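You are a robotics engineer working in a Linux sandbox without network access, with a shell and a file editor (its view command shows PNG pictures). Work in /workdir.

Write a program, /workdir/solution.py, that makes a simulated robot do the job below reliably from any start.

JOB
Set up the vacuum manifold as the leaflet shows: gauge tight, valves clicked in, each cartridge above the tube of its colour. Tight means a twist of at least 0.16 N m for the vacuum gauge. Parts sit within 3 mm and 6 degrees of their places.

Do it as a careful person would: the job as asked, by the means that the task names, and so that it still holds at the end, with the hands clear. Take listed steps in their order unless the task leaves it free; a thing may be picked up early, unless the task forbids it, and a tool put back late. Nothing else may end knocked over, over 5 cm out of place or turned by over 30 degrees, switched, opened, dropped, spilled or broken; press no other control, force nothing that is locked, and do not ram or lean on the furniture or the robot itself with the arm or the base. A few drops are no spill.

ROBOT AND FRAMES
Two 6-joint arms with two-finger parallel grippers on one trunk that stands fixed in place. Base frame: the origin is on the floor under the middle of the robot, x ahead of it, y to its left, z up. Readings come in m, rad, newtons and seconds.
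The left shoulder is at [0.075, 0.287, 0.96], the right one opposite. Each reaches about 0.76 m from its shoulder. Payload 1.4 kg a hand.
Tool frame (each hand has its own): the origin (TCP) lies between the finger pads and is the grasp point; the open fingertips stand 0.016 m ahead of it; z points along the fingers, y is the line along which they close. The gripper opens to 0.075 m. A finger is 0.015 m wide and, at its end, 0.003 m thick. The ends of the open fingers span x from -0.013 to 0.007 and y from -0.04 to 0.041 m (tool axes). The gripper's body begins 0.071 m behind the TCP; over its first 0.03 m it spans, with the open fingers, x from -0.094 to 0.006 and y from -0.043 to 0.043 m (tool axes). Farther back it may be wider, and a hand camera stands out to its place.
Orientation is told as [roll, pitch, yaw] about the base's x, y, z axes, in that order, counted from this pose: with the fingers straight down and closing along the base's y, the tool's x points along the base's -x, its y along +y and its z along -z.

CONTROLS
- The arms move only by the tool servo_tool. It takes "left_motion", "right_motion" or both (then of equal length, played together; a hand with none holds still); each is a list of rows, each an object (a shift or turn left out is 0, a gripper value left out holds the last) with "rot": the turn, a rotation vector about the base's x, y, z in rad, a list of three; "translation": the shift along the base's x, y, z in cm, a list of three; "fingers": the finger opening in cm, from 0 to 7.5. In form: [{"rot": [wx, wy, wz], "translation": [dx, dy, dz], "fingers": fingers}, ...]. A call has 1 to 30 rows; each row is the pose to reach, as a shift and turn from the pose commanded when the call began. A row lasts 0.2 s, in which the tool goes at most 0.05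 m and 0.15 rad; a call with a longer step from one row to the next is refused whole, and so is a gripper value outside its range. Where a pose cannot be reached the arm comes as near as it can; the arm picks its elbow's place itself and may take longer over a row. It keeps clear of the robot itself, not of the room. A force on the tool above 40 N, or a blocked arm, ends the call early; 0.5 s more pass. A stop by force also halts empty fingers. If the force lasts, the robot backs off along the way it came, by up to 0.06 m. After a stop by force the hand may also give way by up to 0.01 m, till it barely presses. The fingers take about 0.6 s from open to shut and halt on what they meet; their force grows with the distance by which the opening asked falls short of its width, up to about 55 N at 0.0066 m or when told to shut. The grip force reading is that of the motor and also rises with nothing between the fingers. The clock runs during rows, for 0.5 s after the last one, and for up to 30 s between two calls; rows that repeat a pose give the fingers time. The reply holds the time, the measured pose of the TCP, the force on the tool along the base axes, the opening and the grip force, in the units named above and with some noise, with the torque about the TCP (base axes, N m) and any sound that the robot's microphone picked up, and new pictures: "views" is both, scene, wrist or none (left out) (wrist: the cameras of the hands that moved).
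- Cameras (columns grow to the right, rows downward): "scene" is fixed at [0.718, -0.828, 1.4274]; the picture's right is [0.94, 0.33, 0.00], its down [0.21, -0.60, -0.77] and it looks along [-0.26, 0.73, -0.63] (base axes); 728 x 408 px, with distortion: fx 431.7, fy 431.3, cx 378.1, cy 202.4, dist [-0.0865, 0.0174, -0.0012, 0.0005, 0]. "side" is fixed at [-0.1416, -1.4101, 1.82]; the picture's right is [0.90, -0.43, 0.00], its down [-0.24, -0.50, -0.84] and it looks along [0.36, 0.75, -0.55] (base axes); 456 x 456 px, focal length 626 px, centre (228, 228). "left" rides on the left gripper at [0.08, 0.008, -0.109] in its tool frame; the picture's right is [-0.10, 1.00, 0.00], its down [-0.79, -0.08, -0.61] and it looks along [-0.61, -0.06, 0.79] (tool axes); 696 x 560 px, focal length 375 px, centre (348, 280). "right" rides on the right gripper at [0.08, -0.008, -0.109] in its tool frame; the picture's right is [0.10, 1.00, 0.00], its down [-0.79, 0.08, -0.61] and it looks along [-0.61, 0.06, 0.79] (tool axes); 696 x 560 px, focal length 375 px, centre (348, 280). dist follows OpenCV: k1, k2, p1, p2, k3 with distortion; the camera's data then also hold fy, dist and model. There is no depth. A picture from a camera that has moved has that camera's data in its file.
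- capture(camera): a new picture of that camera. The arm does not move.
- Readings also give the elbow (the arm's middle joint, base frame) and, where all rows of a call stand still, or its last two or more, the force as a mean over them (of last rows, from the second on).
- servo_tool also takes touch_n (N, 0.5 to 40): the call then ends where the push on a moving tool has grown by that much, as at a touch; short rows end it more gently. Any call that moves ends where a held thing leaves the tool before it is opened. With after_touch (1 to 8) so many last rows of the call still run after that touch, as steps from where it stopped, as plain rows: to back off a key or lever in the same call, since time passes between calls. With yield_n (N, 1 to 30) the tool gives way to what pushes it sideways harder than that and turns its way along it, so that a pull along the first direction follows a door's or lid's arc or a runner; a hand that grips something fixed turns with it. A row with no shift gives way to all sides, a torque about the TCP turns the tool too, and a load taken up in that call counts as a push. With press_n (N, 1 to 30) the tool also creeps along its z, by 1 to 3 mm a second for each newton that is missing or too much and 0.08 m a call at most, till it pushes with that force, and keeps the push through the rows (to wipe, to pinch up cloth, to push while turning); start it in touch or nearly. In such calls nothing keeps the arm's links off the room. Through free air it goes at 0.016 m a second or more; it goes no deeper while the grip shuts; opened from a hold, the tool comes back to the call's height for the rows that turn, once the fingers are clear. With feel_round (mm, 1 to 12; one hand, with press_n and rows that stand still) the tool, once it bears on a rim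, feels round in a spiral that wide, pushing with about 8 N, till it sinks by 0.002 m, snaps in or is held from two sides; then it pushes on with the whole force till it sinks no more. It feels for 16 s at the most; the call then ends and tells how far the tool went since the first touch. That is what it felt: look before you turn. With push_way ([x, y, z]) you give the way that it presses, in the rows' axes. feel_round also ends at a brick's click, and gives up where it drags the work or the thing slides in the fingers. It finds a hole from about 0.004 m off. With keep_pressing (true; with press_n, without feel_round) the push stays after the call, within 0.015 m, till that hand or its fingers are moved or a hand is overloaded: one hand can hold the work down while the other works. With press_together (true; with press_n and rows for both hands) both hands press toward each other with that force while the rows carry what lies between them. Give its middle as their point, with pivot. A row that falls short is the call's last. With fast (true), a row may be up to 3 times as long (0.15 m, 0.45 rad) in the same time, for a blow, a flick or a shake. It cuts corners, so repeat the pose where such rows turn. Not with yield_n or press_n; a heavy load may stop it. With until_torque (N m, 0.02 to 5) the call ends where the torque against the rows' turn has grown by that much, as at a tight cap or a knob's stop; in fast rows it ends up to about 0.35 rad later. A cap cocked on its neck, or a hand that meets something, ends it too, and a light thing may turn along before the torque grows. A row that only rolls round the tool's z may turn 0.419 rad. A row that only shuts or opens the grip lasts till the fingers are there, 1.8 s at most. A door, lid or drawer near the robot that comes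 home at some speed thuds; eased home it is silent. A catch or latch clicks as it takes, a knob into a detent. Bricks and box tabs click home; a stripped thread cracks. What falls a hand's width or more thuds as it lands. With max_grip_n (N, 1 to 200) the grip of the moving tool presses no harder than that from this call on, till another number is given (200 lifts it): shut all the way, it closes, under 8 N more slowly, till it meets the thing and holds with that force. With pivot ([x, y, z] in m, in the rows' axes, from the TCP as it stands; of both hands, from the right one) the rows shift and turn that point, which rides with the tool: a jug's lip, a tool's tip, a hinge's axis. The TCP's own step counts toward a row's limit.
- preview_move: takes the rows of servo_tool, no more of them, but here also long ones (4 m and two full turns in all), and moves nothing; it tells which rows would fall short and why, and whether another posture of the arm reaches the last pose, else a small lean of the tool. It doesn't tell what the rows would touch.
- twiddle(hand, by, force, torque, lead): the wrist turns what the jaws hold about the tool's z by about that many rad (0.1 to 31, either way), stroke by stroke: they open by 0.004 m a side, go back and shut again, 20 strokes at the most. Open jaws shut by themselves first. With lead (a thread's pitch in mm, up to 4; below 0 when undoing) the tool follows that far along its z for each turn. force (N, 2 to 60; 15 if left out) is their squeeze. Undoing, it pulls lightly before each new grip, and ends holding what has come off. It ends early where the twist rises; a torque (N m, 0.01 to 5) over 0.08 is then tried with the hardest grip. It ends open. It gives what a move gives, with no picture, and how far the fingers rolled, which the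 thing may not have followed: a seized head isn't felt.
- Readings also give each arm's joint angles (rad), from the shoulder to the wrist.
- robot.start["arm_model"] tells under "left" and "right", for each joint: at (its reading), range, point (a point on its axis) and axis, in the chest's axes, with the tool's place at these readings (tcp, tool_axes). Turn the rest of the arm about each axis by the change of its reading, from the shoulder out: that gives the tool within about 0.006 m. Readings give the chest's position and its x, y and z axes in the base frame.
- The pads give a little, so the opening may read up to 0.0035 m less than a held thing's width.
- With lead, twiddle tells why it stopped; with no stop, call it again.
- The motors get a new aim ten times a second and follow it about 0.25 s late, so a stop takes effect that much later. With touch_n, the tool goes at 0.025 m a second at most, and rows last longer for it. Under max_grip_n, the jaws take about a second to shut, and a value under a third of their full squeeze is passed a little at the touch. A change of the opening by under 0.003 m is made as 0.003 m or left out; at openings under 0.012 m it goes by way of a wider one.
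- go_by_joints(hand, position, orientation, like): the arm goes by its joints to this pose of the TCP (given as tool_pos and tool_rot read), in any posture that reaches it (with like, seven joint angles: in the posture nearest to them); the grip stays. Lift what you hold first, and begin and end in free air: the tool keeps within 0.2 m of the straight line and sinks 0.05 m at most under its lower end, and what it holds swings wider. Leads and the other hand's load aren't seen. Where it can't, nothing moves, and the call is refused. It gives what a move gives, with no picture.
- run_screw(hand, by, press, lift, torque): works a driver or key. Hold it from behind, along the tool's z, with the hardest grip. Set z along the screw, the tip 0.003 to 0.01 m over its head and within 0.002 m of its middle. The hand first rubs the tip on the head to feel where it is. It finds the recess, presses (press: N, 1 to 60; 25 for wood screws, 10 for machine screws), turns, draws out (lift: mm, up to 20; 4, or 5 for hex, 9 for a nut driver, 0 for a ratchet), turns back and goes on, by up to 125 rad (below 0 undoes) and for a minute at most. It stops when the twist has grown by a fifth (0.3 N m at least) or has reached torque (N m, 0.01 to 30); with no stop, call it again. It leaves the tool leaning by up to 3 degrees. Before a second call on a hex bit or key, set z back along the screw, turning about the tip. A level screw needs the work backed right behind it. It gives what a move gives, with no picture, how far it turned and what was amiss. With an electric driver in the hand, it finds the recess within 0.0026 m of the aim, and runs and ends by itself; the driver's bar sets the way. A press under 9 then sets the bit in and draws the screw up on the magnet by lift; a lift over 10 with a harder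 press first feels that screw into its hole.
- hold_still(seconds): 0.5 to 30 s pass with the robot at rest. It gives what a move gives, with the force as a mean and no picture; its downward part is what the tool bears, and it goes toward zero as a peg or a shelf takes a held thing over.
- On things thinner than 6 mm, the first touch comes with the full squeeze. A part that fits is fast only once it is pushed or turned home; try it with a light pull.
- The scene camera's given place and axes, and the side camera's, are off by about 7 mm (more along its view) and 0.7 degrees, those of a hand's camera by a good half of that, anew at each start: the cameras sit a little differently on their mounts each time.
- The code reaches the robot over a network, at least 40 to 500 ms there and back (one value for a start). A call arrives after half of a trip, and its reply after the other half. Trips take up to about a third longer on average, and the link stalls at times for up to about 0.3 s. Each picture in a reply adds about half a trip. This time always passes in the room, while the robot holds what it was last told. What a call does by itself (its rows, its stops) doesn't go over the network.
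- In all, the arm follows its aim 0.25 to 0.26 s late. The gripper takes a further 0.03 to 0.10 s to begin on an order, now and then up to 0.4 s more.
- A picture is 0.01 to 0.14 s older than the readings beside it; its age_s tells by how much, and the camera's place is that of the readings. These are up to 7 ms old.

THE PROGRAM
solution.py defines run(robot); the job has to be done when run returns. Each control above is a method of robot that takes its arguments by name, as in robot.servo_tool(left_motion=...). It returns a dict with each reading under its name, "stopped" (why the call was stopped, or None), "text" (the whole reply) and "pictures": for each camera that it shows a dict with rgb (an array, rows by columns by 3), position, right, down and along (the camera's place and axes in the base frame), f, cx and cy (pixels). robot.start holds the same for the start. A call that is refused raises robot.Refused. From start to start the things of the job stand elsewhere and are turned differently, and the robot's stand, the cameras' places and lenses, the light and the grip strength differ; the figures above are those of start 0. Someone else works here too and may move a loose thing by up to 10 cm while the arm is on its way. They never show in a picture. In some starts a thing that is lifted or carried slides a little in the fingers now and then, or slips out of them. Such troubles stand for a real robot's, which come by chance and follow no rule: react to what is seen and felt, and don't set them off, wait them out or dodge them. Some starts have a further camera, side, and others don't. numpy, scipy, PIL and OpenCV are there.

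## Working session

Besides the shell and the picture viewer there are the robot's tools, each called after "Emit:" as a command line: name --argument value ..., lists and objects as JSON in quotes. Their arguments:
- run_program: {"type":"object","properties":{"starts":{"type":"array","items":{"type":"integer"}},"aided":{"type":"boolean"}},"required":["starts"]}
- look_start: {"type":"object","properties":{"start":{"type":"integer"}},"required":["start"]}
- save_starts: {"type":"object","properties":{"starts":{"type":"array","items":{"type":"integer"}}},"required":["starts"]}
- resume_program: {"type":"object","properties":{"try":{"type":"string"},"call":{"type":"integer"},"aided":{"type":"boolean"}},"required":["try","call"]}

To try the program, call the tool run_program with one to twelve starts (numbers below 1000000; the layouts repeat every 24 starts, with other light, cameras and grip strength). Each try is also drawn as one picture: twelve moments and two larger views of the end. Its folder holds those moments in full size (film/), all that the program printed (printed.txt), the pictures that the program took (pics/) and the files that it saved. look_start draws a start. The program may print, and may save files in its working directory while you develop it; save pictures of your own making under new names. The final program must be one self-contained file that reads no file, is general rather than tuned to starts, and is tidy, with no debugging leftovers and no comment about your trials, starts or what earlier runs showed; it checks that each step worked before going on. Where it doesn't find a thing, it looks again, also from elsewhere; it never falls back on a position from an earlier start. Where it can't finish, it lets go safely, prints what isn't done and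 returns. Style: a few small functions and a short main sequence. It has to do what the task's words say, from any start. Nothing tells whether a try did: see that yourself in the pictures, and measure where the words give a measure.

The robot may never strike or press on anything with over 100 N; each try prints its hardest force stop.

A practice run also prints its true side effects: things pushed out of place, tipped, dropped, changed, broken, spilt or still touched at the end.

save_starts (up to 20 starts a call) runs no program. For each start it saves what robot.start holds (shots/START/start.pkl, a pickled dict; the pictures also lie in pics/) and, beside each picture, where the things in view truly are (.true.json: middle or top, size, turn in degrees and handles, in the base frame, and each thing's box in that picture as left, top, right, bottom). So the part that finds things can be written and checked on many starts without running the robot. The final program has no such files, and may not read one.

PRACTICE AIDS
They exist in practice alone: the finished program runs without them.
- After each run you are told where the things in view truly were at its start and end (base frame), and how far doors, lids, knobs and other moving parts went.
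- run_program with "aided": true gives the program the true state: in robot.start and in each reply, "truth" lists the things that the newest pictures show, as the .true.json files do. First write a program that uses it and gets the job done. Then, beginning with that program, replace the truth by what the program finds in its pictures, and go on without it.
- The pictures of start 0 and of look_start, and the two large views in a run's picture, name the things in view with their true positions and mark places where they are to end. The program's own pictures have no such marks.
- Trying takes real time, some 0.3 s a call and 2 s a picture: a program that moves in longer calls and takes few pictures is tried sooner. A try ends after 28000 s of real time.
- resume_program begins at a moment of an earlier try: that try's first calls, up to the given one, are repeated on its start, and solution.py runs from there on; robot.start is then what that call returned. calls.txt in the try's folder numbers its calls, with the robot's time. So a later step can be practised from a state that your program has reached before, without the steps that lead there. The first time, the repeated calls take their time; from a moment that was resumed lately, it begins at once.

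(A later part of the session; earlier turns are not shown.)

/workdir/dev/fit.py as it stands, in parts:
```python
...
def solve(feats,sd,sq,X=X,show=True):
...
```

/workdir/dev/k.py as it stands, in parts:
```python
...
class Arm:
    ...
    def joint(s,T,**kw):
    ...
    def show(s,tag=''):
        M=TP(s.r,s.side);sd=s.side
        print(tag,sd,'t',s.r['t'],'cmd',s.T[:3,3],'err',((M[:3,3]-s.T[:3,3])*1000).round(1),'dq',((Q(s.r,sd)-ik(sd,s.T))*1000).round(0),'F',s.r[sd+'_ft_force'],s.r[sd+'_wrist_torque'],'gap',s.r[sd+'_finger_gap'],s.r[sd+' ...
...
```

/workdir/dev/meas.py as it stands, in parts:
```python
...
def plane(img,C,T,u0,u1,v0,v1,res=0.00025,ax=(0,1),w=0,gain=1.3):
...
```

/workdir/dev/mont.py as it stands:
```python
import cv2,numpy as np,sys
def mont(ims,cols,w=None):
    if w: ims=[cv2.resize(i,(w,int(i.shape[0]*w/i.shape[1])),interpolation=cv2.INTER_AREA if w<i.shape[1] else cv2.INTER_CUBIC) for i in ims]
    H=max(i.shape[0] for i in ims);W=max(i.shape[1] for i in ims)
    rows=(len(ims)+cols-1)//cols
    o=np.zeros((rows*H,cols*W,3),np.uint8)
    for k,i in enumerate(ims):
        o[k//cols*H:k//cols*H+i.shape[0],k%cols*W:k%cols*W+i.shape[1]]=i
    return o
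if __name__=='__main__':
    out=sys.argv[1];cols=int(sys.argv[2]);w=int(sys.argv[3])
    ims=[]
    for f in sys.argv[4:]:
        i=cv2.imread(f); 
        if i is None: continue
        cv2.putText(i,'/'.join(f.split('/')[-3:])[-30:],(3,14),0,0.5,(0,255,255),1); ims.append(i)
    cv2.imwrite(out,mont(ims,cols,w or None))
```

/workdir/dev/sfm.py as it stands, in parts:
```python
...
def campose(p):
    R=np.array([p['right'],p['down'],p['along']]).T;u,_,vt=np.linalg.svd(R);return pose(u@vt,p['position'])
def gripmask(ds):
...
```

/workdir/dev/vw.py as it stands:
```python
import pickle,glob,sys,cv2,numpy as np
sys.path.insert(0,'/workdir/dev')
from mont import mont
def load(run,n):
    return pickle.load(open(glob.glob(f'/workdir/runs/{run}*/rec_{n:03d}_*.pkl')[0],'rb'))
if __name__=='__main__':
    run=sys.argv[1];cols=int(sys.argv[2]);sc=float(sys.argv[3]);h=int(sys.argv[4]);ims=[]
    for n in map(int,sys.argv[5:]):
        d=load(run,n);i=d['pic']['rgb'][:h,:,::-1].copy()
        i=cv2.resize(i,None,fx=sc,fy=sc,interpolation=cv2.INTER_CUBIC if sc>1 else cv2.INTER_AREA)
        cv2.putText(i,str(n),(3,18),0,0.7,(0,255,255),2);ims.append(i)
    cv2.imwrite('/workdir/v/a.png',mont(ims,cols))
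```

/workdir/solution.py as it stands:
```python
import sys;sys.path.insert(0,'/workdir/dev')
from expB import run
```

View /workdir/v/a.png

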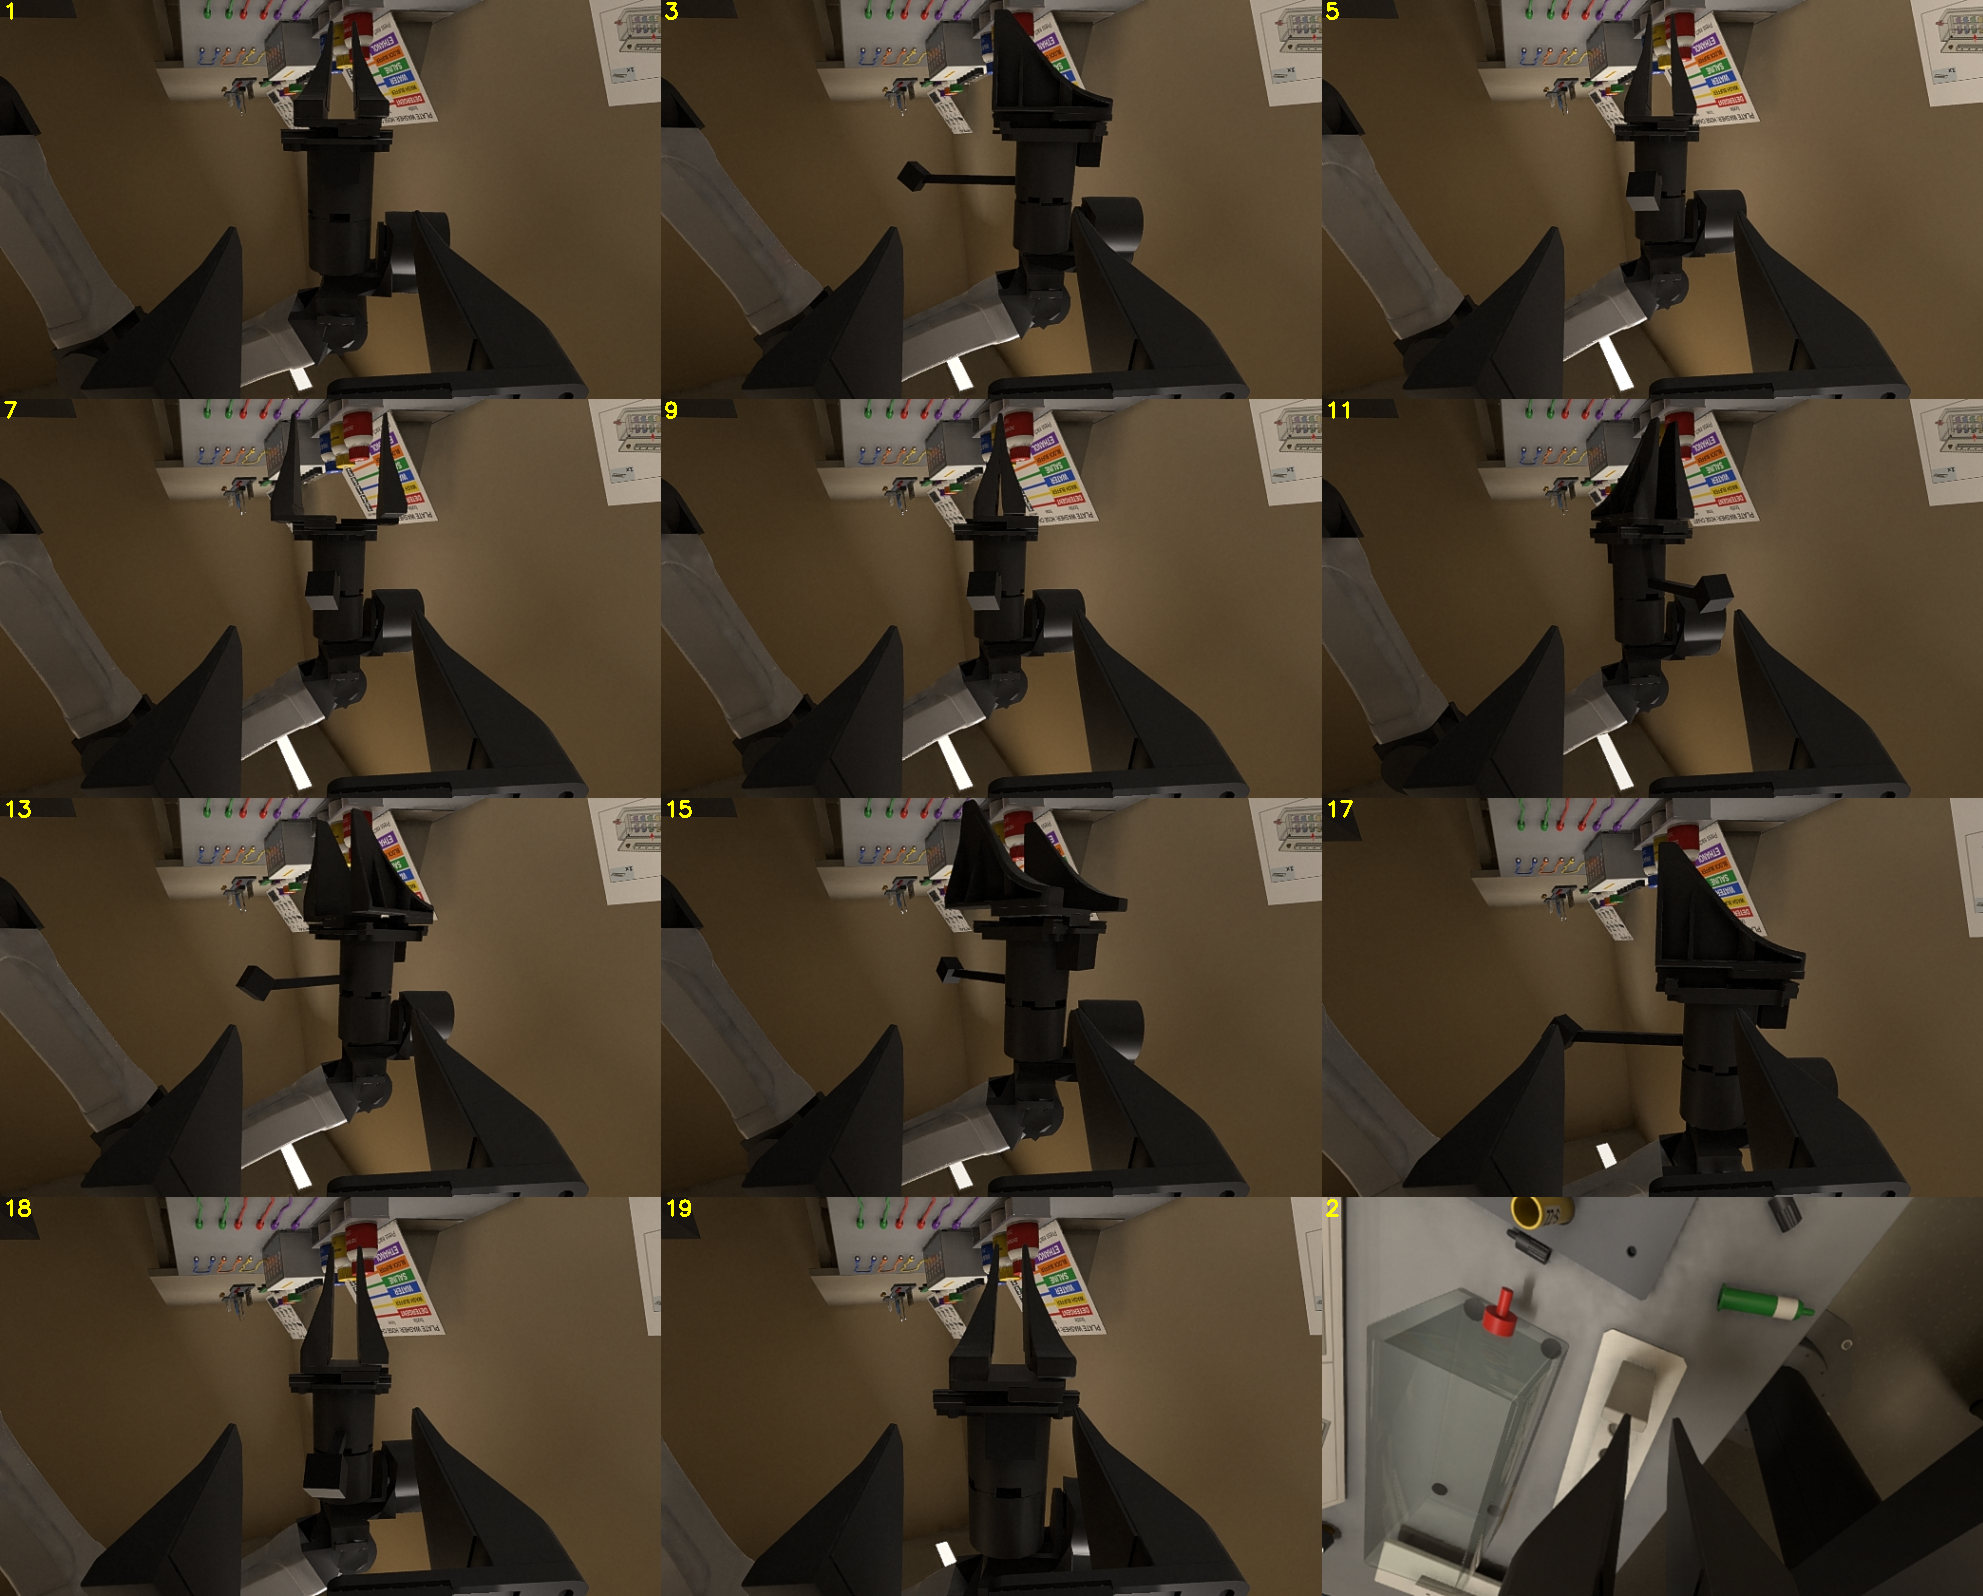

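```bash
mkdir -p /workdir/src; cd /workdir
cat > src/a_geometry.py <<'E'
"""Sets up the vacuum manifold with both arms, guided by the hand cameras."""
import itertools
from functools import cached_property

import cv2
import numpy as np
from scipy.spatial import ConvexHull
from scipy.spatial.transform import Rotation

MM = 0.001
TABLE = 0.74
UP = np.array([0.0, 0.0, 1.0])
inv, norm = np.linalg.inv, np.linalg.norm


# ---------------------------------------------------------------- poses

def shift(x=0.0, y=0.0, z=0.0):
    T = np.eye(4)
    T[:3, 3] = x, y, z
    return T


def turn(x=0.0, y=0.0, z=0.0):
    T = np.eye(4)
    T[:3, :3] = cv2.Rodrigues(np.array([x, y, z], float))[0]
    return T


def frame(x_axis, z_axis, origin):
    z = unit(z_axis)
    y = unit(np.cross(z, x_axis))
    T = shift(*origin)
    T[:3, :3] = np.column_stack([np.cross(y, z), y, z])
    return T


def unit(v):
    return v / np.maximum(norm(v, axis=-1, keepdims=True), 1e-12)


def apply(T, points):
    return np.asarray(points) @ T[:3, :3].T + T[:3, 3]


def rotvec(T):
    return Rotation.from_matrix(T[:3, :3]).as_rotvec()


def nudge(six):
    return shift(*six[:3]) @ turn(*six[3:])


def blend(A, B, part):
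    origin = A[:3, 3] + part * (B[:3, 3] - A[:3, 3])
    return shift(*origin) @ turn(*part * rotvec(B @ inv(A))) @ shift(*-A[:3, 3]) @ A


def adjoint(T):
    """Turns a small motion (shift, turn) in the axes of T into one in the base frame."""
    R = T[:3, :3]
    return np.block([[R, np.cross(T[:3, 3], R.T).T], [np.zeros((3, 3)), R]])


def heading(v):
    return np.arctan2(v[1], v[0])


# ---------------------------------------------------------------- kinematics

SIGN = {"left": 1, "right": -1}
LOWER = np.array([-2.583, -1.535, 0.30, -1.535, 0.035, -2.059])
UPPER = np.array([3.019, 2.059, 3.054, 1.535, 3.106, 2.059])
STIFFNESS = np.array([80.0, 80.0, 80.0, 10.0, 10.0, 10.0])
UPPER_ARM, FOREARM, WRIST, HAND = 0.264, (0.245, 0.06), 0.074, (0.044, 0.1663)
LINK_MASSES = ((1, 1.4, (0, 0, 0.13)), (2, 1.0, (0.12, 0, 0.055)), (3, 0.45, (0, 0, -0.05)),
               (4, 0.4, (0, 0, -0.02)), (6, 0.75, (-0.035, 0, -0.09)))
DOWN = np.diag([-1.0, 1.0, -1.0, 1.0])


def shoulder(side):
    return np.array([0.06, 0.3 * SIGN[side], 0.96])


def links(side, q):
    """The frames of the six joints and of the tool."""
    s, half = SIGN[side], np.pi / 2
    steps = (shift(*shoulder(side)) @ turn(z=-s * q[0]), shift(x=0.02) @ turn(y=q[1]),
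             shift(z=UPPER_ARM) @ turn(y=q[2] - half), shift(FOREARM[0], 0, FOREARM[1]) @ turn(y=q[3] - half),
             shift(z=-WRIST) @ turn(x=s * (q[4] - half)), turn(z=s * q[5]), shift(-HAND[0], 0, -HAND[1]) @ DOWN)
    return list(itertools.accumulate(steps, np.matmul))


def forward(side, q):
    return links(side, q)[-1]


def inverse(side, T):
    """The joint angles for a tool pose, or None where it is out of reach."""
    s = SIGN[side]
    w = T[:3, 3] - HAND[0] * T[:3, 0] - HAND[1] * T[:3, 2] - shoulder(side)
    M = turn(z=-heading(w)) @ T @ DOWN
    pitch = np.arctan2(M[0, 2], M[2, 2])
    r, z = np.hypot(w[0], w[1]) - 0.02 + WRIST * np.sin(pitch), w[2] + WRIST * np.cos(pitch)
    a, b = UPPER_ARM, np.hypot(*FOREARM)
    cosine = (r * r + z * z - a * a - b * b) / (2 * a * b)
    if abs(cosine) > 1:
        return None
    bend = np.arccos(cosine)
    q2 = np.arctan2(r, z) - np.arctan2(b * np.sin(bend), a + b * cosine)
    q3 = bend + heading(FOREARM)
    return np.array([-s * heading(w), q2, q3, pitch - q2 - q3 + np.pi,
                     np.pi / 2 - s * np.arcsin(np.clip(M[1, 2], -1, 1)), s * np.arctan2(M[1, 0], M[1, 1])])


def screws(side, q):
    """The motion (shift at the base's origin, turn) that each joint gives; one column a joint."""
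    s, frames = SIGN[side], links(side, q)
    local = ((0, 0, -s), (0, 1, 0), (0, 1, 0), (0, 1, 0), (s, 0, 0), (0, 0, s))
    axes = np.array([T[:3, :3] @ axis for T, axis in zip(frames, local)])
    return np.hstack([np.cross([T[:3, 3] for T in frames[:6]], axes), axes]).T


def torques(side, q, force, point):
    return screws(side, q).T @ np.r_[force, np.cross(point, force)]


def gravity(side, q):
    frames, S, load = links(side, q), screws(side, q), np.zeros(6)
    for link, mass, centre in LINK_MASSES:
        x, y, _ = apply(frames[link], centre)
        load[:link + 1] += 9.81 * mass * (S.T @ [0, 0, -1, -y, x, 0])[:link + 1]
    return load
E
cat > src/b_shapes.py <<'E'


# ---------------------------------------------------------------- shapes (figures in mm)

class Shape:
    """Convex solids, for hiding and clearance, and the edges that a picture shows of them.

    Each edge has a look: the picture channel that rises towards the edge's inner side.
    """

    def __init__(self):
        self.solids, self.lines, self.rounds, self.rings = [], [], [], []

    def solid(self, corners, look=None):
        corners = np.array(corners, float) * MM
        hull = ConvexHull(corners)
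        planes = np.unique(hull.equations.round(6), axis=0)
        self.solids.append((planes, corners[hull.vertices]))
        on = np.abs(corners @ planes[:, :3].T + planes[:, 3]) < 0.005 * MM
        for i, j in itertools.combinations(hull.vertices if look else (), 2):
            faces = planes[on[i] & on[j], :3]
            if len(faces) == 2 and faces[0] @ faces[1] < 0.97:
                self.lines.append((corners[i], corners[j], faces, look))
        return self

    def box(self, xs, ys, zs, look=None, bevel=0):
        cuts = ((bevel, 0), (0, bevel)) if bevel else ((0, 0),)
        return self.solid([(x - np.sign(x) * u, y - np.sign(y) * v, z)
                           for x in xs for y in ys for z in zs for u, v in cuts], look)

    def round(self, profile, look=None, at=np.eye(4)):
        """A convex solid of revolution, from its (radius, z) profile."""
        self.solid(apply(at, [(r * MM * np.cos(a), r * MM * np.sin(a), z * MM) for r, z in profile
                              for a in np.arange(12) * np.pi / 6]) / MM)
        if look:
            self.rounds.append((np.array(profile) * MM, at, look))
        return self

    def ring(self, x, y, z, radius, look):
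        self.rings.append((np.array([x, y, z]) * MM, radius * MM, look))
        return self

    @cached_property
    def corners(self):
        return np.vstack([corners for _, corners in self.solids])

    def edges(self, eye, step):
        """Yields points, tangents, outward directions and the look of the edges seen from eye."""
        for a, b, faces, look in self.lines:
            facing = faces @ unit(eye - (a + b) / 2)
            if facing.max() > 0.05 and norm(b - a) > step:
                points = np.linspace(a, b, 2 * int(norm(b - a) / step) + 1)[1::2]
                yield points, b - a, faces.sum(0), look if facing.min() < 0 else "any"
        for centre, radius, look in self.rings:
            out = circle(max(10, int(2 * np.pi * radius / step)))
            if unit(eye - centre)[2] > 0.2:
                yield centre + radius * out, np.cross(UP, out), out, look
        for profile, at, look in self.rounds:
            for points, tangents, out in outline(profile, apply(inv(at), eye), step):
                yield apply(at, points), tangents @ at[:3, :3].T, out @ at[:3, :3].T, look


def circle(count):
    angles = np.arange(count) * 2 * np.pi / count
    return np.column_stack([np.cos(angles), np.sin(angles), 0 * angles])


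def outline(profile, eye, step):
    """The silhouette of a convex solid of revolution: its flanks and parts of its rims."""
    slopes = [(0, -1)] + [unit(np.array([z1 - z0, r0 - r1])) for (r0, z0), (r1, z1) in zip(profile, profile[1:])] + [(0, 1)]
    for (r0, z0), (r1, z1), (nr, nz) in zip(profile, profile[1:], slopes[1:]):
        cosine = (r0 - nz / nr * (eye[2] - z0)) / np.hypot(eye[0], eye[1])
        for way in (1, -1) if abs(cosine) < 1 else ():
            angle = heading(eye) + way * np.arccos(cosine)
            out = np.array([np.cos(angle), np.sin(angle), 0])
            a, b = r0 * out + z0 * UP, r1 * out + z1 * UP
            yield np.linspace(a, b, 2 * max(1, int(norm(b - a) / step)) + 1)[1::2], b - a, nr * out + nz * UP
    for (r, z), below, above in zip(profile, slopes, slopes[1:]):
        out = circle(max(10, int(2 * np.pi * r / step)))
        points = r * out + z * UP
        one, other = (nr * out + nz * UP for nr, nz in (below, above))
        rim = ((eye - points) * one).sum(1) * ((eye - points) * other).sum(1) < 0
        yield points[rim], np.cross(UP, out)[rim], (one + other)[rim]
E
cat > src/d_vision.py <<'E'


# ---------------------------------------------------------------- pictures

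HUES = {"red": (0.82, -0.40, -0.42), "yellow": (0.55, 0.24, -0.79), "green": (-0.50, 0.81, -0.31),
        "blue": (-0.62, -0.15, 0.77), "purple": (0.20, -0.78, 0.58)}
MOUNT_DOUBT = np.r_[0.003, 0.003, 0.006, [0.006] * 3]
OFFSET_DOUBT = np.array([0.03, 0.03, 0.03, 0.08, 0.04, 0.05])
SAG_DOUBT = np.array([0.003, 0.001, 0.002, 0.008, 0.008, 0.008])
PLAY_DOUBT = np.full(6, 0.002)
CALIBRATION_DOUBT = np.r_[MOUNT_DOUBT, OFFSET_DOUBT, SAG_DOUBT, PLAY_DOUBT]
RESIDUE_DOUBT = np.full(6, 0.0015)


class Calibration:
    """How an arm truly stands against its readings: camera mount, joint offsets, sag and play."""

    def __init__(self, side, mount):
        self.side, self.nominal, self.values = side, mount, np.zeros(len(CALIBRATION_DOUBT))

    def mount(self):
        return self.nominal @ nudge(self.values[:6])

    def terms(self, q, play):
        return np.hstack([np.eye(6), np.diag(gravity(self.side, q)), np.diag(play)])

    def error(self, q, play=np.zeros(6)):
        return self.terms(q, play) @ self.values[6:]


class View:
    """A hand camera's picture with the arm's joint readings."""

    def __init__(self, calibration, picture, play, gap):
        self.calibration, self.side, self.gap = calibration, calibration.side, gap
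        self.rgb, self.f = np.asarray(picture["rgb"]), picture["f"]
        self.centre = np.array([picture["cx"], picture["cy"]]) - 0.5
        self.q = inverse(self.side, camera_pose(picture) @ inv(calibration.nominal))
        self.terms, self.residue, self.channels = calibration.terms(self.q, play), np.zeros(6), {}
        self.fingers = [Thing(FINGERS[s], shift(y=s * gap / 2), FIXED, holder=self) for s in (1, -1)]
        self.update()

    def update(self):
        self.joints = self.q + self.terms @ self.calibration.values[6:] + self.residue
        self.tool = forward(self.side, self.joints)
        self.camera = self.tool @ self.calibration.mount()

    def project(self, points):
        p = apply(inv(self.camera), points)
        return p[..., :2] / np.maximum(p[..., 2:], 0.01) * self.f + self.centre

    def rays(self, pixels):
        return unit(np.column_stack([(pixels - self.centre) / self.f, np.ones(len(pixels))]) @ self.camera[:3, :3].T)

    def inside(self, pixels, border=3):
        return ((pixels > border) & (pixels < np.array(self.rgb.shape[1::-1]) - 1 - border)).all(-1)

    def channel(self, look):
        if look not in self.channels:
            self.channels[look] = channel(cv2.GaussianBlur(self.rgb.astype(np.float32), (0, 0), 0.6), look)
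        return self.channels[look]

    @cached_property
    def free(self):
        """Where the hand itself doesn't hide the scene."""
        mask = np.ones(self.rgb.shape[:2], np.uint8)
        for thing in self.fingers + [Thing(PALM, self.tool)]:
            for _, corners in thing.shape.solids:
                pixels = self.project(apply(thing.pose, corners)).astype(np.int32)
                cv2.fillConvexPoly(mask, cv2.convexHull(pixels), 0)
        return cv2.erode(mask, np.ones((9, 9), np.uint8))


def camera_pose(picture):
    return frame(np.array(picture["right"]), np.array(picture["along"]), picture["position"])


def channel(rgb, look):
    grey = rgb.mean(-1)
    if look in HUES:
        return rgb @ np.float32(HUES[look])
    return -grey if look == "dark" else grey


def sample(image, pixels):
    pixels = pixels.astype(np.float32)
    return cv2.remap(image, pixels[..., 0], pixels[..., 1], cv2.INTER_LINEAR, borderMode=cv2.BORDER_REPLICATE)


# ---------------------------------------------------------------- fitting shapes to pictures

FIXED = np.full(6, 1e-6)
UPRIGHT = np.array([0.02, 0.02, 0.0002, 0.001, 0.001, 0.2])
LOOSE = np.array([0.01, 0.01, 0.01, 0.15, 0.15, 0.15])


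class Thing:
    """A shape with its pose: in the base frame, or in the tool frame of the view that holds it."""

    def __init__(self, shape, local, doubt=UPRIGHT, holder=None):
        self.shape, self.local, self.doubt, self.holder = shape, local, doubt, holder
        self.match = self.seen = 0

    @property
    def pose(self):
        return self.holder.tool @ self.local if self.holder else self.local

    def hides(self, eye, points):
        back = inv(self.pose)
        eye, points = apply(back, eye), apply(back, points)
        hidden = np.zeros(len(points), bool)
        for planes, _ in self.shape.solids:
            start = points @ planes[:, :3].T + planes[:, 3] + 0.15 * MM
            rate = (eye - points) @ planes[:, :3].T
            cross = -start / np.where(np.abs(rate) < 1e-9, 1e-9, rate)
            hidden |= np.where(rate < 0, cross, 0).max(1).clip(0) < np.where(rate >= 0, cross, 1).min(1).clip(max=1)
        return hidden


def visible_edges(view, thing, others):
    """Points on the thing's edges that the view shows, their inward normals in the picture, their looks."""
    T, eye = thing.pose, view.camera[:3, 3]
    step = 3.5 * norm(T[:3, 3] - eye) / view.f
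    parts = [(np.hstack(np.broadcast_arrays(p, t, o)), [look] * len(p))
             for p, t, o, look in thing.shape.edges(apply(inv(T), eye), step)]
    rows = np.vstack([np.zeros((0, 9))] + [p[0] for p in parts])
    looks = np.array([look for p in parts for look in p[1]], str)
    points = apply(T, rows[:, :3])
    pixels = view.project(points)
    along, out = (view.project(points + 1e-4 * unit(rows[:, k:k + 3]) @ T[:3, :3].T) - pixels for k in (3, 6))
    normals = unit(along[:, ::-1] * [1, -1])
    normals *= -np.sign((normals * out).sum(1))[:, None]
    keep = view.inside(pixels)
    if thing.holder is not view:
        keep[keep] = view.free[tuple(pixels[keep].astype(int).T[::-1])] > 0
    for other in {thing, *others, *(view.fingers if thing.holder is view else ())}:
        keep[keep] = ~other.hides(eye, points[keep])
    return points[keep], normals[keep], looks[keep]


def edge_offsets(view, points, normals, looks, reach):
    """How far along its normal the picture shows each edge, and how distinct it is (0 to 1)."""
    steps = np.arange(-np.ceil(reach) - 2, np.ceil(reach) + 2.1, 0.5)
    offsets, strengths = np.zeros(len(points)), np.zeros(len(points))
    for look in set(looks):
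        k = looks == look
        line = view.project(points[k])[:, None] + normals[k, None] * steps[:, None]
        aside = normals[k, None, ::-1] * [1, -1]
        values = sum(sample(view.channel(look), line + d * aside) for d in (-1, 0, 1)) / 3
        level = sample(view.channel("light"), line[:, 2:-2]) + 20
        slope = (values[:, 3:-1] - values[:, 1:-3]) / np.sqrt(level * 100)
        slope = np.abs(slope) if look == "any" else slope
        peaks = (slope[:, 1:-1] >= slope[:, :-2]) & (slope[:, 1:-1] > slope[:, 2:])
        merit = peaks * np.minimum(slope[:, 1:-1], 0.25) * np.exp(-(steps[3:-3] / (reach + 0.5)) ** 2)
        best, row = merit.argmax(1), np.arange(k.sum())
        a, b, c = (slope[row, best + i] for i in range(3))
        offsets[k] = steps[3:-3][best] + 0.25 * np.clip((c - a) / np.maximum(2 * b - a - c, 1e-6), -1, 1)
        strengths[k] = (merit.max(1) > 0) * np.clip((b - 0.015) / 0.04, 0, 1)
    return offsets, strengths


def edge_equations(view, thing, others, reach):
    """Equations for the thing's motion against the camera: rows, misses (px), weights and matches."""
    points, normals, looks = visible_edges(view, thing, others)
    offsets, strengths = edge_offsets(view, points, normals, looks, reach)
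    p = apply(inv(view.camera), points)
    slope = np.column_stack([normals, -(normals * p[:, :2]).sum(1) / p[:, 2]]) * view.f / p[:, 2:]
    slope = slope @ view.camera[:3, :3].T
    plain = looks != "any"
    weights = strengths * np.where(plain, 1, 0.4) * min(1, 150 / max(len(points), 1))
    return np.hstack([slope, np.cross(points, slope)]), offsets, weights, (strengths * (np.abs(offsets) < 1.3))[plain]


def link_equations(one, other, pixels, other_pixels):
    """The same for features that two views share: their rays have to meet."""
    a, b = one.rays(pixels), other.rays(other_pixels)
    base, across = other.camera[:3, 3] - one.camera[:3, 3], np.cross(a, b)
    depth = ((np.cross(base, b) * across).sum(1) / (across ** 2).sum(1).clip(1e-6)).clip(0.15, 2)
    slope = unit(across) * one.f / depth[:, None] / 1.5
    points = one.camera[:3, 3] + a * depth[:, None]
    return np.hstack([slope, np.cross(points, slope)]), slope @ base, np.full(len(a), min(1, 30 / len(a)))


def adjust(views, things, reaches=(6, 4, 3, 2, 1.5, 1.5), others=(), shared=(), calibrate=False, slack=1.0):
    """Fits the things' poses, the views' residues and, if asked, the arms' calibrations to the pictures."""
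    calibrations = list({view.calibration for view in views}) if calibrate else []
    doubts = ([(c, CALIBRATION_DOUBT) for c in calibrations] + [(v, RESIDUE_DOUBT * slack) for v in views]
              + [(t, t.doubt) for t in things])
    ends = np.cumsum([len(doubt) for _, doubt in doubts])
    span = {owner: slice(end - len(doubt), end) for (owner, doubt), end in zip(doubts, ends)}
    prior = 1 / np.concatenate([doubt for _, doubt in doubts]) ** 2
    x = np.concatenate([c.values for c in calibrations] + [v.residue for v in views] + [np.zeros(6 * len(things))])
    guesses = {thing: thing.local for thing in things}

    def motion(owner, camera=False):
        """How the tool or camera of a view, or a thing, moves with the unknowns."""
        M = np.zeros((6, len(x)))
        if isinstance(owner, Thing):
            M = motion(owner.holder) if owner.holder in span else M
            if owner in span:
                M[:, span[owner]] = adjoint(owner.pose)
            return M
        M[:, span[owner]] = S = screws(owner.side, owner.joints)
        if calibrate:
            M[:, span[owner.calibration]] = np.hstack([adjoint(owner.camera) * camera, S @ owner.terms])
        return M

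    for reach in reaches:
        cameras = {view: motion(view, True) for view in views}
        blocks = [(cameras[a] - cameras[b], *link_equations(a, b, *pixels)) for a, b, *pixels in shared]
        for thing in things:
            found = {view: edge_equations(view, thing, [*things, *others], reach) for view in views}
            blocks += [(motion(thing) - cameras[view], *equations[:3]) for view, equations in found.items()]
            matches = np.concatenate([equations[3] for equations in found.values()])
            thing.seen, thing.match = len(matches), matches.sum() / max(len(matches), 1)
        for view in views if calibrate else ():
            blocks += [(motion(finger) - cameras[view], *edge_equations(view, finger, (), 2 * reach)[:3])
                       for finger in view.fingers]
        step = robust_step(blocks, prior, x, 0.2 + 0.25 * reach)
        x = x + step
        for calibration in calibrations:
            calibration.values = x[span[calibration]]
        for view in views:
            view.residue = x[span[view]]
            view.update()
        for thing in things:
            thing.local = guesses[thing] @ nudge(x[span[thing]])


def robust_step(blocks, prior, x, spread):
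    step = np.zeros(len(x))
    for width in (3 * spread, 1.7 * spread, spread, spread):
        H, g = np.diag(prior), -prior * x
        for M, rows, misses, weights in blocks:
            w = weights / (1 + ((misses - rows @ (M @ step)) / width) ** 2) ** 1.5 / (2 * spread) ** 2
            H += M.T @ ((rows.T * w) @ rows) @ M
            g += M.T @ (rows.T @ (w * misses))
        step = np.linalg.solve(H, g)
    return step


def shared_features(views):
    """Pairs of views with the pixels of the features that both show."""
    sift, found, pairs = cv2.SIFT_create(1500, contrastThreshold=0.015), [], []
    for view in views:
        keys, codes = sift.detectAndCompute(cv2.cvtColor(view.rgb, cv2.COLOR_RGB2GRAY), cv2.erode(view.free, np.ones((25, 25))))
        if len(keys) > 20:
            found.append((view, np.array([key.pt for key in keys]) - 0.25, np.sqrt(codes / codes.sum(1, keepdims=True))))
    for (one, here, codes), (other, there, other_codes) in itertools.combinations(found, 2):
        distance = np.sqrt(np.maximum(2 - 2 * codes @ other_codes.T, 0))
        best, (first, second) = distance.argmin(1), np.partition(distance, 1, axis=1)[:, :2].T
        good = (first < 0.8 * second) & (distance.argmin(0)[best] == np.arange(len(best)))
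        a, b = here[good], there[best[good]]
        near = np.abs(link_equations(one, other, a, b)[1]) < 50 if len(a) else []
        if np.sum(near) >= 12:
            a, b = a[near], b[near]
            _, good = cv2.findEssentialMat(a, b, one.f, tuple(one.centre), cv2.RANSAC, 0.999, 1.0)
            if good is not None and good.sum() >= 10:
                pairs.append((one, other, a[good.ravel() > 0], b[good.ravel() > 0]))
    return pairs
E
cat > dev/build.py <<'E'
import glob,sys
def build(extra='',out='/workdir/solution.py',skip=()):
    s=''.join(open(f).read() for f in sorted(glob.glob('/workdir/src/*.py')) if not any(k in f for k in skip))
    open(out,'w').write(s+extra)
if __name__=='__main__':
    build(out='/workdir/dev/core.py')
    build(''.join('\n\n'+open(f).read() for f in sys.argv[1:]))
E
cd dev; python3 - <<'E'
from meas import *
x=np.load
import pickle
from vw import load
ms={}
for side in SIGN:
    L=[]
    for s in range(24):
        d=pickle.load(open(f'../shots/{s}/start.pkl','rb'));m=d['arm_model'][side]
        T=pose(np.array(m['tool_axes']).T,np.array(m['tcp'])+[0,0,.96]);L.append(inv(T)@campose(d['pictures'][side]))
    print(np.mean(L,0).round(5).tolist(),np.std(L,0).max());ms[side]=np.mean(L,0)
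def cal(side,off,g,mt): return lambda q:fk(side,q+np.array(off)/1000)@pose(),lambda q:fk(side,q+np.array(off)/1000)@ms[side]@pose(rv(np.array(mt[3:])/1000),np.array(mt[:3])/1000)
tl,cl=cal('left',[-20.6,18.9,3.1,-47.,1.5,43.3],0,[2.4565,2.4752,-6.6209,1.0684,2.3894,-0.5196])
tr,cr=cal('right',[16.6,19.2,2.,-93.3,1.4,-22.9],0,[0.0617,0.9487,7.004,3.7208,2.5984,1.435])
ims=[]
for n,ax,w in((17,(0,2),0.008),(18,(1,2),0.005),(19,(1,2),-0.01),(7,(1,2),0.005)):
    d=load('006',n);C=cl(Q(d,'left'));T=tr(Q(d,'right'))
    ims.append(plane(d['pic']['rgb'][:,:,::-1].copy(),C,T,*((-.12,.11) if ax[0]==0 else(-.115,.115)),-.18,.03,0.00025,ax=ax,w=w,gain=3))
cv2.imwrite('../v/a.png',mont(ims,2))
E
```

```text
[[-0.09744, -0.78741, -0.60866, 0.08017], [0.99523, -0.07704, -0.05965, 0.00796], [8e-05, -0.61157, 0.79118, -0.1083], [0.0, 0.0, 0.0, 1.0]] 0.0008668464774191977
[[0.09758, -0.78741, -0.60865, 0.08008], [0.99523, 0.07714, 0.05976, -0.0078], [-0.0001, -0.61157, 0.79119, -0.10932], [0.0, 0.0, 0.0, 1.0]] 0.0008439121916611466
```

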